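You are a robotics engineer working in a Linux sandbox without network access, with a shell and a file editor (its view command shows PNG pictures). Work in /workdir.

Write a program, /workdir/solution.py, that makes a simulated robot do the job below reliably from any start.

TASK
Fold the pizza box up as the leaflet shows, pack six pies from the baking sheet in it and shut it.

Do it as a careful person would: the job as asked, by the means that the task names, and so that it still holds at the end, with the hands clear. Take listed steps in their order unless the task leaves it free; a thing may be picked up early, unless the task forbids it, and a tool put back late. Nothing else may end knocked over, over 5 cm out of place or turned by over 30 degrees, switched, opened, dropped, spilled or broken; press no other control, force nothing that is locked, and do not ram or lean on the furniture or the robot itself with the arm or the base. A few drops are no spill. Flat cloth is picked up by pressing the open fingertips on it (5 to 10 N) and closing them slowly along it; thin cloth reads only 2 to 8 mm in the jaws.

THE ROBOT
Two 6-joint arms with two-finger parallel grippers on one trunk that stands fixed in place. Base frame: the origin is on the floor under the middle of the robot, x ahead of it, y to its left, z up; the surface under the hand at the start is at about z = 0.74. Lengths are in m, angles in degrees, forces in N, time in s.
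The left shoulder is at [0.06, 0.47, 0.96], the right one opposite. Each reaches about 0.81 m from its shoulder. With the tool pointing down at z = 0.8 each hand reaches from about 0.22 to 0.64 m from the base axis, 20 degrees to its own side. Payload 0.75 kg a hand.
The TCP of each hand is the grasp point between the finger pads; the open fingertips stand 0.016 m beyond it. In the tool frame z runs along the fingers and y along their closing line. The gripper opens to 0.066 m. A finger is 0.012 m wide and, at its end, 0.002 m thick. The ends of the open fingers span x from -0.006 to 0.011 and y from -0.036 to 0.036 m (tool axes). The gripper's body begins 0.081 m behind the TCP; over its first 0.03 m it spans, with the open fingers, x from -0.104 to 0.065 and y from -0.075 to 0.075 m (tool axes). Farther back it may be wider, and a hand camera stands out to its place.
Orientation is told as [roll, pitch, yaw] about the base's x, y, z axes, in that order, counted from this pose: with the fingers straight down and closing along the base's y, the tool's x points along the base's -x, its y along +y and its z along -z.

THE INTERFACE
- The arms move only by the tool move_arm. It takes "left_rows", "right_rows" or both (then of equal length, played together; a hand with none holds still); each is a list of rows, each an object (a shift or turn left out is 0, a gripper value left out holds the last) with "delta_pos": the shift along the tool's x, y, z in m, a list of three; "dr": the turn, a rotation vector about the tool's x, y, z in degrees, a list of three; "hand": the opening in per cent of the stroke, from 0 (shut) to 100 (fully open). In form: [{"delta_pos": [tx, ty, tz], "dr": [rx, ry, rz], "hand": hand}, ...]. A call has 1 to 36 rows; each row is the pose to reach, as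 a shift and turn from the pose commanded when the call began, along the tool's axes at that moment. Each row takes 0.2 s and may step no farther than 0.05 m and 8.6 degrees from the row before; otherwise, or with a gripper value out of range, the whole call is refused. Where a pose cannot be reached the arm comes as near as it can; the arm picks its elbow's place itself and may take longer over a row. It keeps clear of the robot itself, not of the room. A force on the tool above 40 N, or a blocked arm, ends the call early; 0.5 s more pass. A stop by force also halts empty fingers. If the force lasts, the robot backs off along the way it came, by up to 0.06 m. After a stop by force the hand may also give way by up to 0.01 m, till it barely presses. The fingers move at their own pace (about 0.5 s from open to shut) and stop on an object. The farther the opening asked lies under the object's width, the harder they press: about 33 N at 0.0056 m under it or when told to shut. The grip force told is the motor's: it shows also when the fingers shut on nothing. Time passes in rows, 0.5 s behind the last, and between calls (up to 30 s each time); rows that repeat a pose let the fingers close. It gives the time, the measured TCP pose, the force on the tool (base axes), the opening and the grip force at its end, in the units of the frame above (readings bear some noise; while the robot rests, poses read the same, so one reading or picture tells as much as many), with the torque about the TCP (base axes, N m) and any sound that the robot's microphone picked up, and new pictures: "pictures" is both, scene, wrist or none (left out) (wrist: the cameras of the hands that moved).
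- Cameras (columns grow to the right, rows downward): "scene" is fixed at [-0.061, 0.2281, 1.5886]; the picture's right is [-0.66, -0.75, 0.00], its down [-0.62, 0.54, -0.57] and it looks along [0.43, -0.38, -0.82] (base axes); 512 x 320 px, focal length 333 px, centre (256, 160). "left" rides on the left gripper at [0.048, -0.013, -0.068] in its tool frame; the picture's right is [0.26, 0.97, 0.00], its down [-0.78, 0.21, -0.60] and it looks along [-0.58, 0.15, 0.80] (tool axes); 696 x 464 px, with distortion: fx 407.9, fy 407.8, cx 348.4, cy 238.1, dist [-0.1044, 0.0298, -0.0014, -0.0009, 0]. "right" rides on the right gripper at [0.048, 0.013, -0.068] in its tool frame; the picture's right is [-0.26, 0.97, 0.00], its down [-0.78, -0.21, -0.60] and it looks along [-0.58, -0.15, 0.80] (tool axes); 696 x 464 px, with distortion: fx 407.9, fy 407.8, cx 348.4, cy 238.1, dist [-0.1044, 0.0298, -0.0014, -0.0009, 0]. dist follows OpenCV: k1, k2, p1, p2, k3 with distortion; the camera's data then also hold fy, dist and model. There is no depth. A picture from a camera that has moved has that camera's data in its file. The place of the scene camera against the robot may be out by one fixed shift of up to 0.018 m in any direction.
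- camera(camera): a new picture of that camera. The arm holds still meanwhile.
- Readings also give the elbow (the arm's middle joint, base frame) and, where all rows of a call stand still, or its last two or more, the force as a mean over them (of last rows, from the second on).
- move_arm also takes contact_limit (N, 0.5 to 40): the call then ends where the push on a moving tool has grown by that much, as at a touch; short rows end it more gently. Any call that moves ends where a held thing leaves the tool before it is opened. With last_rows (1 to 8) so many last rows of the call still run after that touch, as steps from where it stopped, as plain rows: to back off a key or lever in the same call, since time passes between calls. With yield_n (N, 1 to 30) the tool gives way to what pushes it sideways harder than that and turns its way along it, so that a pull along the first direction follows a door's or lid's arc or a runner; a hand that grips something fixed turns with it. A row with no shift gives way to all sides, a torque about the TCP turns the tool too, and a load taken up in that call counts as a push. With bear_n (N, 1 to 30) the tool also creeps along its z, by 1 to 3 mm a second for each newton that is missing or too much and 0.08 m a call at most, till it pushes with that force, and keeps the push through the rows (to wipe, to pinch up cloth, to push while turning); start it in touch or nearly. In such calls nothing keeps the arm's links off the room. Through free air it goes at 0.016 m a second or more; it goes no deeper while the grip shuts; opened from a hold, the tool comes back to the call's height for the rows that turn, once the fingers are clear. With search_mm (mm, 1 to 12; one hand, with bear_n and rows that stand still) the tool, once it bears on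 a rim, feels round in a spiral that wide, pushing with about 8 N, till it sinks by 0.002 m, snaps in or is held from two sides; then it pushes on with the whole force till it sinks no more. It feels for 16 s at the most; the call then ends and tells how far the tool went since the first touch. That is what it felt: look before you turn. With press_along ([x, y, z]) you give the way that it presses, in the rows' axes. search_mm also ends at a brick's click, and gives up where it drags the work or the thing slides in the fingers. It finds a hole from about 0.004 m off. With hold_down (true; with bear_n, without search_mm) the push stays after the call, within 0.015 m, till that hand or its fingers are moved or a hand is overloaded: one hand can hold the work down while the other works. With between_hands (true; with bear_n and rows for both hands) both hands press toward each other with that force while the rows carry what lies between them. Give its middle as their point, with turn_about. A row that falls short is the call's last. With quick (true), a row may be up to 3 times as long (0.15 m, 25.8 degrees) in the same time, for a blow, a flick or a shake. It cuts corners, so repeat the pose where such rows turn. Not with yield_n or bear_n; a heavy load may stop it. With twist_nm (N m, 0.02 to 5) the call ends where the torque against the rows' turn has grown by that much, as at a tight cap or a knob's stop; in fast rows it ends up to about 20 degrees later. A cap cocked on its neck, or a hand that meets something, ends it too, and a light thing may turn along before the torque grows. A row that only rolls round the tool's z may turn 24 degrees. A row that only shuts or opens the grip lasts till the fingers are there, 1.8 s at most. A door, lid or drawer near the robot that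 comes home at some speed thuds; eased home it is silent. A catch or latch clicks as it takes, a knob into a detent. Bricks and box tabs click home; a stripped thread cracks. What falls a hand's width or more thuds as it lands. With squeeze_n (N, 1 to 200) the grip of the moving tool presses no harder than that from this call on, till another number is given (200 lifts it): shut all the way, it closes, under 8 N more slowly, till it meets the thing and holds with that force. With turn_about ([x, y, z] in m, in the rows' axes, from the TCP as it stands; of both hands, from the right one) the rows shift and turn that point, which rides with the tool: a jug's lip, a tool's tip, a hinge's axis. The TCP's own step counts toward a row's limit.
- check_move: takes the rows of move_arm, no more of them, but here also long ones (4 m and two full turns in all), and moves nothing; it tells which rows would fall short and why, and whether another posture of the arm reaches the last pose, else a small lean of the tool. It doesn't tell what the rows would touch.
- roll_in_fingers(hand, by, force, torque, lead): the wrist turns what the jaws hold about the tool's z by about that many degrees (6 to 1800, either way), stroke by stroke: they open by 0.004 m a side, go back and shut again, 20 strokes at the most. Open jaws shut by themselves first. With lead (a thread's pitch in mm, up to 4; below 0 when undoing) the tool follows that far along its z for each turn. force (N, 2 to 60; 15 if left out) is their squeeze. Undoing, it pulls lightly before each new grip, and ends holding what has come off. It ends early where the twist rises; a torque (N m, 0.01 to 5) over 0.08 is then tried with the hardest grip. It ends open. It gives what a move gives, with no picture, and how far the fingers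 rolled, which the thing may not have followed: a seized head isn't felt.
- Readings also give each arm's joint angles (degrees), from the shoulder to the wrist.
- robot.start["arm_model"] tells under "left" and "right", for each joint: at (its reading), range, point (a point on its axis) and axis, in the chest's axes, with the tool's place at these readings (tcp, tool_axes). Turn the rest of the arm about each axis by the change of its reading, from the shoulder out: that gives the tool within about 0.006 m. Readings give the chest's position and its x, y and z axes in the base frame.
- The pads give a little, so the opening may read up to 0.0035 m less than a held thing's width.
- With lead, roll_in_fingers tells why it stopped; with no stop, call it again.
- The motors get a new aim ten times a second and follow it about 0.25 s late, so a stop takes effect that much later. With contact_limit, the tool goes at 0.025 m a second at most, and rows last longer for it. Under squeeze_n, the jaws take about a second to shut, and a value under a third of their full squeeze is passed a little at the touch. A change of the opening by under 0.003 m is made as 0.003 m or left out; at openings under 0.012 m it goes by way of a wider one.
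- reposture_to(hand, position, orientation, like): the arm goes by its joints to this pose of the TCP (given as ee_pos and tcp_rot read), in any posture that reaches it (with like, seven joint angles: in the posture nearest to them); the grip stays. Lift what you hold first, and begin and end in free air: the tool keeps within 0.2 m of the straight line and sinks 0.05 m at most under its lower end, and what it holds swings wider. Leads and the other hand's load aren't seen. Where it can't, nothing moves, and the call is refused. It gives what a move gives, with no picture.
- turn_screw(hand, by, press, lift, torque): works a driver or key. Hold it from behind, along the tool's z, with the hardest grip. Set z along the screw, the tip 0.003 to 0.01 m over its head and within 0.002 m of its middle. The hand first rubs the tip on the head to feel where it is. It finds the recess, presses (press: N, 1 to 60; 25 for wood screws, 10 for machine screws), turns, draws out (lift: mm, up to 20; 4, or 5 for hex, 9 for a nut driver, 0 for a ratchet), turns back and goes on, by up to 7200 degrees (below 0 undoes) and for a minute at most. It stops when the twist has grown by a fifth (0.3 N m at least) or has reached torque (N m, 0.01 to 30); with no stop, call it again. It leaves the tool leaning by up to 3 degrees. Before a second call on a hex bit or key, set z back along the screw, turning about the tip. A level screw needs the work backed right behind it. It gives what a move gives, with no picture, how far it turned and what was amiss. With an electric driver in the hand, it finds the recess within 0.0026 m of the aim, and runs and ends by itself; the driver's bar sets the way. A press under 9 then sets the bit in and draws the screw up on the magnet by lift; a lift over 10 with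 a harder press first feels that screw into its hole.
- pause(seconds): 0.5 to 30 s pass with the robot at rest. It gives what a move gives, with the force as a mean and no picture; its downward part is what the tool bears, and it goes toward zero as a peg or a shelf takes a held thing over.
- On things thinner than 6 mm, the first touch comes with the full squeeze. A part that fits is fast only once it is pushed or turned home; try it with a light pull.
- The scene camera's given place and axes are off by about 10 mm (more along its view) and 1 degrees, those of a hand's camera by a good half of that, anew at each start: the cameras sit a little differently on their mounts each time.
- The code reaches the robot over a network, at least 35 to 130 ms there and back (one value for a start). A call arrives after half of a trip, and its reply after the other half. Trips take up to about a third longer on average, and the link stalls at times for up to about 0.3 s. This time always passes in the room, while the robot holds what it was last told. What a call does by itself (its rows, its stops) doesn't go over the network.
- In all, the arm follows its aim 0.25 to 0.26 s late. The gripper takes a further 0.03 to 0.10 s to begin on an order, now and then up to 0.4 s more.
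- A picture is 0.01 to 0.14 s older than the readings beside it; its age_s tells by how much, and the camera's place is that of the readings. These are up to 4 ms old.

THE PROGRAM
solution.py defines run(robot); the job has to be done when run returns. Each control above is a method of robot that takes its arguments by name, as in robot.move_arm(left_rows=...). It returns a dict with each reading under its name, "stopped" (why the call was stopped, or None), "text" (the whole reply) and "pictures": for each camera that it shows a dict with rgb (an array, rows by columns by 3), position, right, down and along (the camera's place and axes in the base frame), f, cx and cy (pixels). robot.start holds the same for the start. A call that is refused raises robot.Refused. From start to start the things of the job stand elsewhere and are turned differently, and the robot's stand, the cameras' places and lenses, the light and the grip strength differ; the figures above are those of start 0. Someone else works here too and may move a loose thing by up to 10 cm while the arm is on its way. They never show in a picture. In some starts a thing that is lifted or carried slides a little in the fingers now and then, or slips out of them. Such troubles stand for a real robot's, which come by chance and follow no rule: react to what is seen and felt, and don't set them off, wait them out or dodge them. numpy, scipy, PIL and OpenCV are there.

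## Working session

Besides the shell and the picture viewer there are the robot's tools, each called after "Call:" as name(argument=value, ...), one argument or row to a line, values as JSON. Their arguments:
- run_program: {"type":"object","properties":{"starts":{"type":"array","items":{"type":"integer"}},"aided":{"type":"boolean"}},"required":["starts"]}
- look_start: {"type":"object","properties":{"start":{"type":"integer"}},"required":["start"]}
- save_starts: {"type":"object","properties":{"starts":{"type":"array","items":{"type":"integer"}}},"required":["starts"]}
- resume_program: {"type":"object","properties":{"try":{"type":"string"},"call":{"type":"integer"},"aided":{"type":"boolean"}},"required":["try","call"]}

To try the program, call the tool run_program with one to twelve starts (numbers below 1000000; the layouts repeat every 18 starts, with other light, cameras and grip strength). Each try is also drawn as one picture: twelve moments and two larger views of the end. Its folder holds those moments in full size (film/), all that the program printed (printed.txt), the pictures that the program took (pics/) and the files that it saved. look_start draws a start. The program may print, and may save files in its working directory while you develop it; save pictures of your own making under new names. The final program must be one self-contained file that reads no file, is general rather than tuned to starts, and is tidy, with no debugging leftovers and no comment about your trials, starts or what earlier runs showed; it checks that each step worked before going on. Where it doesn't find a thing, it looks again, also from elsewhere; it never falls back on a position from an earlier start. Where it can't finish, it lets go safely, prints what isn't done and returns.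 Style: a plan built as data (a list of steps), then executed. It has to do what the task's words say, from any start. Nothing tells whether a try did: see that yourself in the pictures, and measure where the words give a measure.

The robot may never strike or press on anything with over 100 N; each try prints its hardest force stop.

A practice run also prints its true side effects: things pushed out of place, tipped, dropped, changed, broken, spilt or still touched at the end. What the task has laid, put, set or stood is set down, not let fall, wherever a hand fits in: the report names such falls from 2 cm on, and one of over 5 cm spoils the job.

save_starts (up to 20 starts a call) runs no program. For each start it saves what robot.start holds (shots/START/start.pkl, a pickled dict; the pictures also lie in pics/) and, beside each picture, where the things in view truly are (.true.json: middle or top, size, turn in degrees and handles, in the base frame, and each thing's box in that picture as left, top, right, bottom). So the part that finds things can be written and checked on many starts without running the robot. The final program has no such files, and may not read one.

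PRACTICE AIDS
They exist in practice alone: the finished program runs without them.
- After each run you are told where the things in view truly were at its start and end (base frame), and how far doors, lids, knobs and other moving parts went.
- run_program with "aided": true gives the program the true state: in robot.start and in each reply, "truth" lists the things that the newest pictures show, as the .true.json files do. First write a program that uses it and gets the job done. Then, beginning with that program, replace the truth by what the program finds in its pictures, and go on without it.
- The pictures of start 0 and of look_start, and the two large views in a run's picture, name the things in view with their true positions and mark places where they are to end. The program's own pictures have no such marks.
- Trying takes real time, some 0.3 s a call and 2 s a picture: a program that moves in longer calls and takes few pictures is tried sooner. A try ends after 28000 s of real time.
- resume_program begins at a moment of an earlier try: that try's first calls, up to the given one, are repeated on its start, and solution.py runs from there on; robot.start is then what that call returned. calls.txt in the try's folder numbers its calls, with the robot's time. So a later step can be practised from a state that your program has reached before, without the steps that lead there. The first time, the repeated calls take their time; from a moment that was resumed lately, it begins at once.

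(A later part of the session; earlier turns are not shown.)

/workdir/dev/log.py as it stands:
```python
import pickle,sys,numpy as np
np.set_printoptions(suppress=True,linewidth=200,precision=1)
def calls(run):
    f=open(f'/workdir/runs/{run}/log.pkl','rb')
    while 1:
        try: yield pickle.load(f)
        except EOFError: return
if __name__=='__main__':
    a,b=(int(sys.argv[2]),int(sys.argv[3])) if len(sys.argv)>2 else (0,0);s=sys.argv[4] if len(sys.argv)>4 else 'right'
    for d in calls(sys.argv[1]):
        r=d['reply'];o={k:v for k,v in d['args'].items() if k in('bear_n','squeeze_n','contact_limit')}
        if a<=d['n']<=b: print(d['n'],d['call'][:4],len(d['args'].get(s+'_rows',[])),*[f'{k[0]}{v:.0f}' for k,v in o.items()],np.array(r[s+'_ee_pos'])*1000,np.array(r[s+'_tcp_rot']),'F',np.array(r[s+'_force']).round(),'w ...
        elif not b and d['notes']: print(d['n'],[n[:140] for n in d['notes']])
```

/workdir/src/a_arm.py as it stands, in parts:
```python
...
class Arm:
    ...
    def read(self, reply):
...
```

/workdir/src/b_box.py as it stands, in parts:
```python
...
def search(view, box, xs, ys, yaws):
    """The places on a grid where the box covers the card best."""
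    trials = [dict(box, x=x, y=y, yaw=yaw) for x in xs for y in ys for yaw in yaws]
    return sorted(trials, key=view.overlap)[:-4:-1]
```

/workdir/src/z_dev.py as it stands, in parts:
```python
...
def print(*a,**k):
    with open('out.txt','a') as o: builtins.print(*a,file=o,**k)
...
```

```bash
cd /workdir/dev && python3 st.py 075_start7 lock_front end;  python3 st.py 075_start13 lock_front 680; grep -A40 "== raise_flap near wing" ../runs/075_start13/out.txt | cut -c1-120 | head -16
```

```text
075_start7 488 521
489 in-25,16 out-4,17 z0 g32 y-330 W89/94/67 E90,90 S90,90
490 in-25,15 out-3,17 z5 g32 y-330 W90/90/71 E90,90 S90,90
491 in-26,16 out-1,21 z7 g33 y-330 W91/87/75 E92,92 S90,90
492 in-12,20 out-4,21 z2 g33 y-336 W90/70/110 E90,90 S90,90
493 in-31,18 out0,21 z1 g0 y-330 W88/80/73 E90,90 S90,90
494 in-33,14 out-1,14 z2 g1 y-330 W88/81/72 E90,90 S90,90
495 in-23,14 out-3,13 z1 g3 y-333 W89/84/80 E90,90 S90,90
496 in-23,14 out-4,14 z5 g7 y-332 W89/83/82 E90,90 S90,90
497 in-22,13 out-4,13 z4 g9 y-332 W89/82/85 E90,90 S90,90
498 in-22,12 out-3,14 z8 g12 y-332 W89/82/85 E90,90 S90,90
499 in-23,10 out-1,14 z5 g11 y-332 W90/77/90 E90,90 S90,90
500 in-21,12 out-2,14 z1 g8 y-333 W89/77/92 E90,90 S90,90
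501 in-20,13 out-3,13 z2 g9 y-333 W89/77/92 E90,90 S90,90
502 in-30,13 out1,12 z2 g0 y-331 W88/81/76 E90,90 S90,90
503 in-30,13 out1,12 z3 g0 y-331 W88/81/76 E90,90 S90,90
504 in-23,12 out-3,12 z4 g3 y-332 W89/82/84 E90,90 S90,90
505 in-23,12 out-3,12 z4 g6 y-332 W89/82/84 E90,90 S90,90
506 in-22,12 out-3,12 z3 g9 y-332 W89/81/86 E90,90 S90,90
507 in-22,11 out-3,12 z6 g12 y-332 W89/81/86 E90,90 S90,90
508 in-23,9 out-1,13 z3 g12 y-332 W90/76/91 E90,90 S90,90
509 in-21,13 out-3,15 z1 g9 y-333 W89/77/93 E90,90 S90,90
510 in-20,13 out-4,13 z1 g9 y-334 W89/76/93 E90,90 S90,90
511 in-32,13 out1,13 z2 g0 y-330 W88/82/74 E90,90 S90,90
512 in-32,13 out1,13 z2 g0 y-330 W88/82/74 E90,90 S90,90
513 in-23,12 out-3,12 z4 g4 y-331 W89/85/80 E90,90 S90,90
514 in-23,12 out-3,12 z2 g7 y-331 W89/83/83 E90,90 S90,90
515 in-23,12 out-3,12 z4 g9 y-331 W89/82/84 E90,90 S90,90
516 in-23,11 out-3,13 z6 g12 y-331 W89/82/84 E90,90 S90,90
517 in-23,9 out-1,14 z1 g11 y-331 W90/77/89 E90,90 S90,90
518 in-21,12 out-3,14 z1 g8 y-333 W89/78/90 E90,90 S90,90
519 in-21,13 out-3,13 z2 g9 y-334 W89/78/91 E90,90 S90,90
520 in-32,13 out0,13 z2 g0 y-330 W88/81/74 E90,90 S90,90
521 in-29,93 out3,92 z-4 g0 y-333 W57/64/53 E87,88 S89,90
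075_start13 647 680
648 in-19,22 out-1,22 z1 g31 y-357 W89/86/78 E90,90 S89,90
649 in-19,20 out-0,21 z5 g31 y-357 W90/83/82 E90,90 S89,90
650 in-19,19 out1,24 z4 g30 y-357 W91/77/90 E92,92 S89,89
651 in-10,23 out-1,24 z1 g30 y-361 W90/72/108 E90,90 S89,89
652 in-22,21 out10,25 z1 g0 y-361 W90/70/108 E90,90 S89,89
653 in-23,14 out9,14 z2 g0 y-361 W90/70/108 E90,90 S89,89
654 in-9,13 out-1,13 z1 g11 y-363 W90/73/108 E90,90 S88,89
655 in-9,13 out-1,13 z1 g11 y-363 W90/74/106 E90,90 S88,89
656 in-9,13 out-1,13 z1 g11 y-363 W90/75/105 E90,90 S89,89
657 in-9,12 out-0,12 z3 g12 y-362 W90/81/100 E90,90 S89,89 heard: click, click
658 in-20,10 out12,13 z-1 g0 y-362 W90/81/98 E90,90 S89,89
659 in-22,92 out10,95 z-5 g0 y-362 W90/81/98 E90,90 S89,89
660 in-168,119 out-167,119 z-0 g0 y-362 W90/81/98 E90,90 S89,89
661 in-167,119 out-167,120 z-0 g0 y-362 W90/81/98 E90,90 S89,89
662 in-148,104 out-147,105 z-2 g0 y-362 W90/81/98 E90,90 S89,89
663 in-148,28 out-147,31 z3 g0 y-362 W90/81/98 E90,90 S89,89
664 in-147,28 out-147,28 z6 g31 y-362 W90/81/98 E90,90 S92,89
665 in-147,27 out-147,28 z2 g31 y-272 W90/81/98 E90,90 S92,89
666 in-144,26 out-144,28 z2 g0 y-272 W90/81/98 E90,90 S92,89
667 in-144,83 out-144,84 z-4 g0 y-272 W90/81/98 E90,90 S92,89
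668 in-165,119 out-165,119 z0 g0 y-272 W90/81/98 E90,90 S92,89
669 in-165,120 out-164,118 z0 g0 y-272 W90/81/98 E90,90 S92,89
670 in-361,109 out-359,106 z-2 g0 y-272 W90/81/98 E90,90 S92,89
671 in-361,109 out-359,107 z-2 g0 y-272 W90/81/98 E90,90 S92,89
672 in-365,27 out-364,26 z7 g0 y-272 W90/81/98 E90,90 S92,89
673 in-365,8 out-365,7 z2 g0 y-272 W90/81/98 E90,90 S92,89
674 in-365,5 out-365,3 z7 g0 y-272 W90/81/98 E90,90 S92,89
675 in-365,5 out-365,3 z-4 g0 y-272 W90/81/98 E90,90 S92,89
676 in-366,5 out-365,4 z-4 g0 y-272 W90/81/98 E90,90 S92,89
677 in-367,6 out-366,4 z0 g0 y-272 W90/81/98 E90,90 S92,89
678 in-367,4 out-367,3 z12 g0 y-272 W90/81/98 E90,90 S92,89
679 in-367,4 out-367,3 z17 g0 y-272 W90/81/98 E90,90 S92,89
680 in-367,4 out-367,3 z22 g0 y-272 W90/81/98 E90,90 S92,89
== raise_flap near wing 92 @ 860 16:57
 look64 sh0.73 ov0.99 at 409,-268,-2 err[-3.2 -1.6 -0.1  0. ] near wing=-5/0.2
   close in -8,3.2 out 45,1.4 l-2 F-8,0,19 w54 g5 d3,2,-0 a0.4 
   roll in -8,3.7 out 29,10.3 l10 F-0,-1,13 w37 g0 d2,2,-0 a0.1 
   free in 0,107.6 out 65,121.8 l12 F1,-0,-4 w66 g0 d2,2,-0 a0.1 
 look65 sh0.71 ov0.99 at 410,-268,-2 err[-1.2 -2.2 -0.1 -0.4] near wing=-3/0.1
   close in -8,2.9 out 46,1.4 l-2 F-6,1,21 w54 g7 d1,2,0 a0.4 
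   # 891 stopped in row 2 (right hand): the force on the tool passed its limit 
   roll in -8,3.9 out 25,41.4 l49 F-0,-3,28 w50 g0 d3,2,0 a0.2 
   free in 1,109.6 out 65,125.2 l14 F1,0,-5 w66 g0 d3,2,0 a0.2 
 look66 sh0.60 ov0.98 at 411,-266,-2 err[-1.9 -0.2  0.3 -0.2] near wing=19/0.2
   close in -9,3.1 out 45,2.7 l-0 F-8,2,27 w54 g3 d2,0,0 a0.2 
   roll in -10,3.9 out 11,28.6 l50 F2,-2,24 w32 g0 d1,0,0 a0.1 
   free in 2,109.6 out 60,126.1 l16 F-0,0,-3 w60 g0 d-3,2,0 a0.1 
 look67 sh0.57 ov0.98 at 405,-264,-2 err[-3.5  0.3  0.8 -0. ] near wing=27/0.1
   close in -10,3.2 out 45,2.9 l-0 F-10,2,23 w55 g7 d3,-0,0 a0.0 
```

```bash
cd /workdir && python3 - <<'E'
import re
for s in (1,2,5,7,11,13,14,16):
    txt=open(f'runs/075_start{s}/out.txt').read()
    out=[]
    for blk in txt.split('== ')[1:]:
        if blk.startswith('raise_flap'):
            name=re.match(r'raise_flap (.*?) \d',blk)[1]
            r=[]
            for l in blk.split('\n'):
                if l.startswith('   close'): c=re.search(r'in (-?\d+),([\d.-]+) out (-?\d+),([\d.-]+)',l); dz=float(c[2])-float(c[4])
                if l.startswith('   roll'): r.append(f"{float(re.search(r' a(-?[\d.]+)',l)[1]):.0f}"+(f"(dz{dz:.1f} l{re.search(r' l(-?\d+)',l)[1]})" if float(re.search(r' a(-?[\d.]+)',l)[1])<20 else ''))
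                if 'force on the tool' in l and '#' in l: r.append('!')
                if l.startswith('   back'): r.append('B%.0f'%float(re.search(r' a(-?[\d.]+)',l)[1]))
            out.append(name+': '+' '.join(r))
    print(s,' | '.join(out))
E
grep -h "hardest\|force stop" runs/075_start*/printed.txt | head
```

```text
1 far side: 58 104 B80 | near side: 50 77 B82 B90 | top: 42 68 94 B80 | front: 48 92
2 far side: 2(dz1.7 l14) 11(dz2.9 l41) 63 B78 ! B88 | near side: 5(dz2.0 l20) 55 ! 45 101 B85 B92 | top: 31 49 B61 | front: ! 10(dz2.1 l27) 62 ! 96
5 far side: 12(dz1.8 l32) ! 51 ! 66 ! 78 ! 97 ! B82 B82 | near side: 49 77 ! B83 B89 | top: 41 ! 83 B78 | front: 52 98
7 far side: 26 66 B74 B88 | near side: 13(dz1.9 l41) 68 104 B85 B90 | top: 43 71 98 B68 | front: 52 98
11 far side: 5(dz2.6 l20) 52 ! 101 B79 | near side: 2(dz2.0 l15) 9(dz2.3 l20) 56 101 B78 | top: 44 74 B80 | front: 51 ! 100
13 far side: 2(dz1.8 l15) 14(dz2.5 l27) 69 104 B85 B84 | near side: 2(dz2.5 l16) 7(dz2.3 l21) ! 10(dz0.8 l18) ! 18(dz0.2 l9) ! 10(dz0.3 l13) ! 11(dz0.9 l8) 61 102 B84 B88 | top: 41 66 96 B80 | front: 50 94 | far wing: 0(dz1.5 l10) 0(dz1.3 l10) 0(dz1.5 l10) 8(dz2.5 l19) ! 53 68 102 B96 B99 | near wing: 0(dz1.8 l10) ! 0(dz1.5 l49) 0(dz0.4 l50) 0(dz0.3 l50) 0(dz0.2 l50) 0(dz0.2 l50) 0(dz0.2 l50) 0(dz0.2 l50) 7(dz0.3 l50) 18(dz0.2 l51) 74 107
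14 far side: 13(dz2.5 l32) 66 ! ! 84 B81 ! B90 | near side: 51 88 B78 B90 | top: 44 73 94 B81 | front: 50 96
16 far side: 3(dz2.2 l15) ! 9(dz2.6 l31) ! 14(dz0.5 l29) ! 14(dz-0.3 l26) 65 ! ! 84 ! ! ! B78 ! ! B84 | near side: 51 ! 82 B82 B91 | top: 43 72 96 B82 | front: 48 98
```

```bash
cd /workdir/dev && cat pr.py; grep -n "== raise_flap far wing" -A3 ../runs/075_start13/out.txt; python3 pr.py 075_start13 'far wing' 672 692;  python3 pr.py 075_start13 'near wing' 862 900
```

```text
# per-call trace of pries: flap angle / hand lean / opening / grip / vertical and inward force
from lib import *
from log import calls
run,name=sys.argv[1:3];a,b=map(int,sys.argv[3:5]);A=Arm(Fake(pickle.load(open(f'/workdir/shots/{int(run.split("start")[1])%18}/start.pkl','rb'))),'right')
A.offsets=pickle.load(open(sorted(glob.glob(f'/workdir/runs/{run}/state*.pkl'))[0],'rb'))['right']['offsets'];on=0
for d in calls(run):
    if not a<=d['n']<=b: continue
    o=d['args'];r=d['reply']
    if o.get('bear_n',0)>20 and o.get('squeeze_n',200)<100:
        A.read(r);t=truth(r);out=rot(Z,t.get('yaw',0))@PANELS[name].out if 'yaw' in t else out;lean=np.degrees(np.arcsin(A.pose[:3,2]@out))
        if not on: print('\n@',d['n'],end=' ')
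        print(f"{t.get(name,-99):.0f}/l{lean:.0f}/w{A.width:.1f}/g{A.grip:.0f}/z{A.force[2]:.0f}/i{A.force@out:.0f}",end=' ');on=1
    else: on=0
print()
202:== raise_flap far wing 168 @ 669 16:48
203- look55 sh0.74 ov0.99 at 408,-274,2 err[-3.2 -1.6  0.9  0.2] far wing=0/0.1
204-   close in -11,3.4 out 41,1.9 l-2 F7,-0,22 w53 g6 d3,2,-0 a0.2 
205-   roll in -9,3.4 out 28,10.2 l10 F-3,1,29 w38 g0 d3,2,-0 a0.1 

@ 681 0/l-2/w52.7/g6/z22/i7 0/l-3/w50.3/g12/z23/i3 2/l-1/w50.3/g9/z27/i8 6/l2/w50.0/g14/z24/i9 10/l5/w49.9/g15/z27/i7 13/l8/w49.7/g14/z27/i6 0/l10/w37.8/g0/z29/i-3 

@ 869 0/l-2/w53.8/g5/z19/i8 0/l-3/w53.8/g5/z27/i6 3/l-1/w53.6/g9/z22/i10 7/l2/w53.4/g12/z31/i12 11/l5/w53.2/g15/z29/i12 14/l8/w52.9/g14/z29/i11 0/l10/w37.0/g0/z13/i0 
@ 890 0/l-2/w53.8/g7/z21/i6 0/l-2/w56.2/g0/z4/i3 0/l-0/w52.3/g0/z35/i15 0/l3/w51.8/g0/z28/i11 0/l6/w51.7/g0/z27/i10 0/l9/w51.4/g0/z28/i11 0/l12/w51.4/g0/z27/i10 0/l16/w51.4/g0/z24/i9 0/l21/w51.0/g0/z25/i9 0/l27/w50.8/g0/z25/i9 0/l34/w50.5/g0/z25/i9 
```

```bash
cd /workdir/dev && python3 pr.py 075_start13 'far wing' 672 775; for s in 1 14 16; do echo $s; python3 pr.py 075_start$s 'far side' 30 62; done; echo; python3 pr.py 075_start11 'near side' 126 190;  python3 pr.py 075_start14 'top' 320 345
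```

```text
@ 681 0/l-2/w52.7/g6/z22/i7 0/l-3/w50.3/g12/z23/i3 2/l-1/w50.3/g9/z27/i8 6/l2/w50.0/g14/z24/i9 10/l5/w49.9/g15/z27/i7 13/l8/w49.7/g14/z27/i6 0/l10/w37.8/g0/z29/i-3 
@ 701 0/l-1/w55.2/g4/z22/i11 0/l-3/w55.3/g4/z23/i-5 3/l-1/w54.7/g8/z30/i7 7/l2/w54.5/g14/z24/i9 10/l5/w54.2/g14/z25/i8 13/l8/w54.1/g14/z25/i9 0/l10/w37.7/g2/z33/i-3 
@ 723 1/l-2/w55.1/g5/z24/i9 0/l-3/w52.1/g12/z22/i3 3/l-1/w51.8/g9/z28/i10 7/l2/w51.7/g18/z23/i11 10/l5/w51.5/g18/z27/i9 14/l8/w51.4/g16/z26/i10 0/l10/w37.4/g0/z30/i-0 
@ 742 0/l-2/w57.1/g4/z23/i15 0/l-3/w57.1/g4/z22/i4 3/l-0/w56.8/g8/z32/i12 7/l2/w56.4/g18/z24/i15 11/l5/w56.2/g18/z26/i13 15/l8/w56.0/g16/z25/i14 18/l11/w55.7/g17/z26/i14 24/l15/w55.2/g16/z27/i11 8/l19/w39.4/g0/z26/i1 
@ 763 9/l-2/w55.7/g4/z22/i17 8/l-3/w55.3/g2/z24/i-2 11/l-1/w51.7/g8/z32/i14 14/l2/w51.4/g11/z26/i15 18/l5/w51.1/g14/z25/i15 21/l8/w50.9/g14/z27/i14 25/l11/w50.6/g13/z24/i14 30/l15/w50.2/g12/z25/i13 36/l20/w49.6/g10/z25/i11 43/l25/w48.7/g8/z24/i11 51/l33/w45.4/g9/z17/i8 53/l42/w39.7/g8/z4/i-3 
1

@ 38 0/l-2/w63.3/g4/z22/i15 -0/l-3/w63.1/g4/z25/i2 3/l-1/w62.7/g9/z31/i11 6/l2/w62.4/g16/z24/i12 10/l5/w62.2/g15/z24/i11 14/l8/w61.9/g14/z23/i14 17/l11/w61.6/g13/z26/i13 22/l15/w61.2/g16/z23/i12 28/l20/w60.6/g14/z26/i11 34/l25/w59.8/g12/z24/i13 42/l32/w58.7/g12/z28/i12 50/l38/w57.3/g9/z27/i10 58/l45/w55.6/g9/z29/i12 
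14

@ 38 0/l-2/w62.0/g7/z20/i9 -0/l-3/w62.4/g4/z26/i-1 2/l-1/w62.0/g8/z34/i10 6/l2/w61.6/g16/z22/i13 10/l5/w61.6/g15/z27/i12 13/l8/w61.2/g13/z24/i11 17/l11/w61.2/g14/z26/i10 22/l15/w60.8/g17/z27/i8 28/l20/w60.1/g14/z23/i10 35/l25/w59.3/g12/z25/i6 13/l32/w44.5/g0/z30/i-7 
@ 62 13/l-1/w60.5/g6/z24/i9 
16

@ 41 -0/l-2/w59.8/g4/z21/i6 -0/l-2/w59.8/g4/z26/i-1 2/l-0/w59.8/g7/z31/i7 6/l3/w59.5/g15/z23/i8 10/l6/w59.2/g15/z26/i7 13/l9/w59.2/g14/z25/i7 16/l12/w58.9/g14/z27/i7 3/l15/w42.9/g0/z26/i-3 
@ 61 3/l-2/w63.7/g4/z23/i12 3/l-2/w63.7/g4/z25/i7 


@ 134 0/l-2/w62.0/g6/z21/i2 -0/l-3/w60.4/g12/z30/i2 3/l-1/w60.4/g9/z26/i4 6/l2/w60.0/g16/z29/i5 10/l6/w60.0/g14/z28/i4 13/l8/w59.6/g14/z27/i6 16/l11/w59.6/g14/z29/i5 2/l15/w44.4/g0/z24/i2 
@ 154 2/l-2/w62.0/g7/z25/i2 2/l-3/w62.0/g4/z33/i3 4/l-0/w62.0/g9/z20/i3 8/l2/w61.6/g18/z25/i4 12/l6/w61.6/g17/z28/i6 15/l8/w61.2/g17/z26/i5 19/l11/w60.8/g16/z28/i5 24/l16/w60.4/g16/z27/i4 9/l20/w42.8/g0/z20/i1 
@ 175 9/l-0/w62.4/g7/z24/i3 12/l2/w62.0/g7/z23/i4 16/l5/w61.6/g18/z28/i5 19/l8/w61.6/g18/z28/i5 18/l12/w46.0/g16/z25/i6 20/l14/w46.0/g7/z27/i7 24/l18/w46.0/g7/z28/i7 29/l23/w46.0/g6/z28/i8 35/l29/w46.0/g7/z28/i6 42/l36/w46.0/g7/z28/i7 48/l43/w46.0/g6/z26/i7 56/l51/w46.0/g7/z26/i7 

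@ 327 0/l-2/w63.6/g5/z23/i9 0/l-2/w63.6/g5/z23/i3 2/l-0/w63.6/g5/z32/i8 3/l3/w63.6/g4/z25/i8 5/l6/w63.2/g4/z26/i9 7/l9/w63.2/g7/z26/i9 9/l12/w62.8/g6/z24/i9 12/l16/w62.4/g5/z26/i7 14/l20/w62.0/g3/z25/i8 21/l27/w61.2/g5/z27/i6 28/l33/w60.5/g6/z22/i7 36/l40/w59.7/g3/z31/i1 43/l47/w58.1/g3/z27/i3 
```

```bash
cd /workdir && sed -n 110,274p src/b_box.py; cat dev/lib.py
```

```text
    def __init__(self, arm, shot):
        self.arm, self.q, self.width = arm, arm.q.copy(), arm.width
        self.K = np.array([[shot['f'], 0, shot['cx']], [0, shot.get('fy', shot['f']), shot['cy']], [0, 0, 1.]])
        rgb = cv2.undistort(shot['rgb'], self.K, np.array(shot.get('dist', np.zeros(5)), float))
        self.rgb = rgb.astype(np.float32)
        self.grey = self.rgb.mean(2)
        soft = cv2.GaussianBlur(self.rgb, (0, 0), 1.)
        bright = soft.max(2)
        grain = cv2.blur(abs(self.grey - cv2.GaussianBlur(self.grey, (0, 0), 3)), (15, 15))
        table = ((grain > .03 * (cv2.blur(self.grey, (15, 15)) + 30)) & (bright > 60)
                 & (soft[..., 0] - soft[..., 2] < .2 * (soft[..., 0] + soft[..., 2] + 20)))
        if table.mean() > .08:
            arm.white = np.median(soft[table], 0) / np.median(soft[table], 0).mean()
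        R, G, B = np.moveaxis(soft / arm.white, 2, 0).astype(np.float32)
        self.brown = np.minimum(G - B, .75 * (R - B))
        self.tint = tint = self.brown / (G + B + 20)
        self.pie = cv2.morphologyEx(((tint > .3) & (R > G)).astype(np.uint8), cv2.MORPH_OPEN, np.ones((5, 5)))
        self.card = (tint > .085) & (R > G) & (bright > 35)
        level = np.median(bright[self.card]) if self.card.sum() > 100 else 150
        dark = ((bright < .42 * level) & (tint < .085)).astype(np.uint8)
        self.fingers = np.zeros_like(dark)
        for finger in np.concatenate([finger_corners(self.width, h) for h in (0, 55)], 1):
            outline = cv2.convexHull(self.pixels(carry(inv(arm.mount), finger)).astype(np.int32))
            cv2.fillConvexPoly(self.fingers, outline, 1)
        self.hidden = cv2.dilate(cv2.morphologyEx(dark, cv2.MORPH_OPEN, np.ones((15, 15))) | self.pie | self.fingers, np.ones((9, 9)))
        votes = np.where(self.hidden, 0, np.where(self.card, 1., -1.)).astype(np.float32)
        self.votes = cv2.resize(votes, None, fx=.25, fy=.25, interpolation=cv2.INTER_AREA)
        self.locate()

    def locate(self):
        self.pose = self.arm.forward(self.q + self.arm.offsets) @ self.arm.mount
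        self.back = inv(self.pose)

    def pixels(self, points):
        return (points / np.maximum(points[..., 2:], 1)) @ self.K[:2].T

    def project(self, points):
        return self.pixels(carry(self.back, points))

    def pies(self, height):
        """The middles of the pies whose tops lie at that height, the clearest first."""
        spots = np.stack(np.meshgrid(np.arange(120., 760), np.arange(-620., 480), [height]), -1)[:, :, 0]
        glossy = cv2.dilate(self.pie, np.ones((41, 41))) & (self.rgb[..., 0] > .85 * cv2.dilate(self.rgb[..., 0] * self.pie, np.ones((41, 41))))
        votes = np.clip((self.tint - np.where(glossy, .17, .27)) / .05, -1, 1) * (cv2.dilate(self.fingers, np.ones((5, 5))) == 0)
        votes = sample(votes, self.project(spots)) * (norm(spots - self.pose[:3, 3], axis=-1) < 3 * (self.pose[2, 3] - height))
        radius = np.hypot(*np.mgrid[-31:32, -31:32])
        kernel = np.clip(PIE_RADIUS - radius, -1, 1) * (radius < 31)
        score, found = cv2.filter2D(votes, -1, kernel / abs(kernel).sum()), []
        while score.max() > .55:
            found.append(spots.reshape(-1, 3)[score.argmax(), :2])
            score[norm(spots[..., :2] - found[-1], axis=-1) < 40] = 0
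        return found

    def overlap(self, box):
        """How well the box's silhouette covers the card in the picture: 1 at best."""
        mask = np.zeros(self.votes.shape, np.uint8)
        for name, F in frames(box).items():
            polygon = clipped(carry(self.back @ F, PANELS[name].corners))
            if len(polygon):
                cv2.fillConvexPoly(mask, np.round(self.pixels(polygon) * 4 - 6).astype(np.int32), 1, shift=4)
        return self.votes[mask > 0].sum() / (self.votes.clip(0).sum() + 1)

    def edges(self, box):
        """The box's lines in view: their panels, points in the blank, pixels, normals and kinds."""
        F, eye, parts = frames(box), self.pose[:3, 3], []
        for name, panel in PANELS.items():
            spot = carry(inv(F[name]), eye)
            face = np.sign(spot[2]) * np.where(((spot - panel.rim) * panel.outward).sum(1, keepdims=True) > 0, -1.5, 1.5)
            parts.append((name, panel.rim + face * Z, panel.outward, panel.outward * 3 + 2 * face * Z, RIM))
            if spot[2] > 0 and len(panel.marks):
                across = np.tile(panel.out, (len(panel.marks), 1))
                if name == 'base' or abs(box[name]) < 20 and name != 'lip':
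                    parts.append((name, panel.marks, across, across, MARK))
                elif 20 <= box[name] < 110 and spot[2] > 50 and carry(inv(F[panel.parent]), eye)[2] > 50:
                    parts.append((name, panel.marks + (across + .7 * Z) * box[name] / 65, across, across, FOLD))
        names, kinds = (np.concatenate([[part[k]] * len(part[1]) for part in parts]) for k in (0, 4))
        flat = np.vstack([part[1] for part in parts])
        points = np.vstack([carry(F[part[0]], part[1]) for part in parts])
        ways = np.vstack([np.cross(part[2], Z) @ F[part[0]][:3, :3].T for part in parts])
        across = unit(np.cross(ways, points - eye))
        across *= np.sign((np.vstack([part[3] @ F[part[0]][:3, :3].T for part in parts]) * across).sum(1))[:, None]
        seen = carry(self.back, points)[:, 2] > 40
        for name, panel in PANELS.items():
            start, end = carry(inv(F[name]), eye), carry(inv(F[name]), points + 2.5 * across)
            t = start[2] / np.where(start[2] == end[:, 2], 1e-9, start[2] - end[:, 2])
            hit = (t > 0) & panel.holds(start + (end - start) * t[:, None], 1.) & (names != name)
            seen &= ~(hit & (t < 1))
            kinds[hit & (kinds == RIM)] = BACKED
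        pixels = self.project(points)
        normals = unit(self.project(points + ways) - pixels)[:, ::-1] * [1, -1]
        normals *= np.sign(((self.project(points + across) - pixels) * normals).sum(1, keepdims=True))
        seen &= sample(self.hidden, pixels, 0, 1) == 0
        return names[seen], flat[seen], pixels[seen], normals[seen], kinds[seen]

    def matches(self, box, reach):
        """Pair the box's lines with lines in the picture within so many pixels of them."""
        names, flat, pixels, normals, kinds = self.edges(box)
        steps = np.arange(-reach - 4, reach + 4.1, .5)
        spots = (pixels[:, None, None] + steps[:, None, None] * normals[:, None, None]
                 + np.arange(-3, 4, 2)[:, None] * (normals[:, ::-1] * [1, -1])[:, None, None])
        free = sample(self.hidden, spots[:, :, 1], 0, 1) == 0
        brown, grey = sample(self.brown, spots).mean(2), np.log(sample(self.grey, spots).mean(2) + 10)
        fall = -gaussian_filter1d(brown, 2.5, axis=1, order=1) / (brown.max(1, keepdims=True, initial=0) + 8)
        ridge = gaussian_filter1d(grey, 4, axis=1, order=2)
        step = abs(gaussian_filter1d(grey, 3, axis=1, order=1))
        signal = np.select([kinds[:, None] == kind for kind in (RIM, MARK, FOLD)], [fall / .03, ridge / .0012, step / .012])
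        signal = np.where(minimum_filter1d(free, 13, axis=1), signal, 0)
        rows, best = np.arange(len(pixels)), signal[:, 7:-7].argmax(1) + 7
        before, peak, after = (signal[rows, best + k] for k in (-1, 0, 1))
        sought = (kinds != BACKED) & free[:, len(steps) // 2 - 8:len(steps) // 2 + 9].all(1)
        found = sought & (peak > 1) & (peak >= before) & (peak >= after) & (np.minimum(before, after) > 0)
        off = steps[best] + .25 * (before - after) / np.minimum(before + after - 2 * peak, -1e-9)
        return names[found], flat[found], (pixels + off[:, None] * normals)[found], normals[found], sought.sum()


def climb(views, box, spread, fine=.06):
    """Shift and bend the box, within about spread, till its silhouette covers the card best."""
    def score(b):
        return sum(view.overlap(b) for view in views) - 2e-4 * sum(((b[k] - box[k]) / s) ** 2 for k, s in spread.items())
    best, top, step = box, score(box), 1.
    while step > fine:
        before = top
        for key, size in spread.items():
            for sign in (1, -1):
                trial = dict(best, **{key: best[key] + sign * step * size})
                value = score(trial)
                if value > top:
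                    best, top = trial, value
                    break
        step *= 1 if top > before + 1e-4 else .5
    return best


def fit(views, box, prior, spread, reaches=(12, 6, 3, 3)):
    """Lay the box's edges on those in the pictures. Gives the box, the share that fits and the covariance."""
    keys, sizes = list(spread), np.array(list(spread.values()))
    middle = np.array([prior[k] for k in keys])
    for reach in reaches:
        pairs = [view.matches(box, reach) for view in views]

        def misses(values):
            F, result = frames(dict(box, **dict(zip(keys, values)))), []
            for view, (names, flat, pixels, normals, _) in zip(views, pairs):
                points = flat.copy()
                for name in set(names):
                    points[names == name] = carry(F[name], flat[names == name])
                result.append(((view.project(points) - pixels) * normals).sum(1))
            return np.concatenate(result)

        def residuals(values):
            scale = max(reach / 4, .8)
            far = misses(values) / scale
            return np.r_[np.sign(far) * np.sqrt(np.log1p(far ** 2)) * .7, (values - middle) / sizes]

        result = least_squares(residuals, [box[k] for k in keys], x_scale=sizes, max_nfev=12)
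        box = dict(box, **dict(zip(keys, result.x)))
    share = (abs(misses(result.x)) < 1.8).sum() / (sum(pair[4] for pair in pairs) + 5)
    return box, share, inv(result.jac.T @ result.jac)


def search(view, box, xs, ys, yaws):
    """The places on a grid where the box covers the card best."""
    trials = [dict(box, x=x, y=y, yaw=yaw) for x in xs for y in ys for yaw in yaws]
    return sorted(trials, key=view.overlap)[:-4:-1]
import pickle,sys,glob,time,json
for f in sorted(glob.glob('/workdir/src/[a-y]_*.py')): exec(compile(open(f).read(),f,'exec'))
np.set_printoptions(suppress=True,linewidth=200,precision=1)
class Fake:
    def __init__(s,start): s.start=start
def draw(v,box,reach=3,scale=1):
    im=v.rgb.astype(np.uint8).copy();im[v.hidden>0]=(im[v.hidden>0]*.6+[0,30,60]).astype(np.uint8)
    im=cv2.resize(im,None,fx=scale,fy=scale,interpolation=cv2.INTER_AREA)
    n,f,p,nn,b=v.edges(box)
    for u,k in zip(p,b): cv2.circle(im,tuple(np.round(u*scale).astype(int).tolist()),1,[(0,0,255),(0,255,0),(255,0,255),(255,255,0)][int(k)],-1)
    for u in v.matches(box,reach)[2]: im[int(round(u[1]*scale))%im.shape[0],int(round(u[0]*scale))%im.shape[1]]=(255,255,255)
    return im
def sheet(ims,name,cols=3):
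    ims=list(ims)+[ims[0]*0]*(-len(ims)%cols)
    cv2.imwrite('/workdir/pics/'+name,np.vstack([np.hstack(ims[i:i+cols]) for i in range(0,len(ims),cols)])[...,::-1])
BP=np.load('/workdir/dev/boxposes.npy')*[1000,1000,1]
exec(open('/workdir/src/z_dev.py').read().split('SHOTS=')[0])
def load(run,idx=None,calibrated=True):
    st=int(run.split('start')[1])%18;r=Fake(pickle.load(open(f'/workdir/shots/{st}/start.pkl','rb')));arms={s:Arm(r,s) for s in('right','left')};V=[]
    fs=sorted(glob.glob(f'/workdir/runs/{run}/shot*.pkl'))
    for f in (fs if idx is None else [fs[i] for i in idx]):
        d=pickle.load(open(f,'rb'));A=arms[d['side']];A.offsets,A.mount,A.white=d['offsets'],d['mount'],d['white'];A.read(d['reply'])
        v=View(A,d['reply']['pictures'][d['side']]);v.truth=truth(d['reply']);v.box=d['box'];V.append(v)
    return V
```

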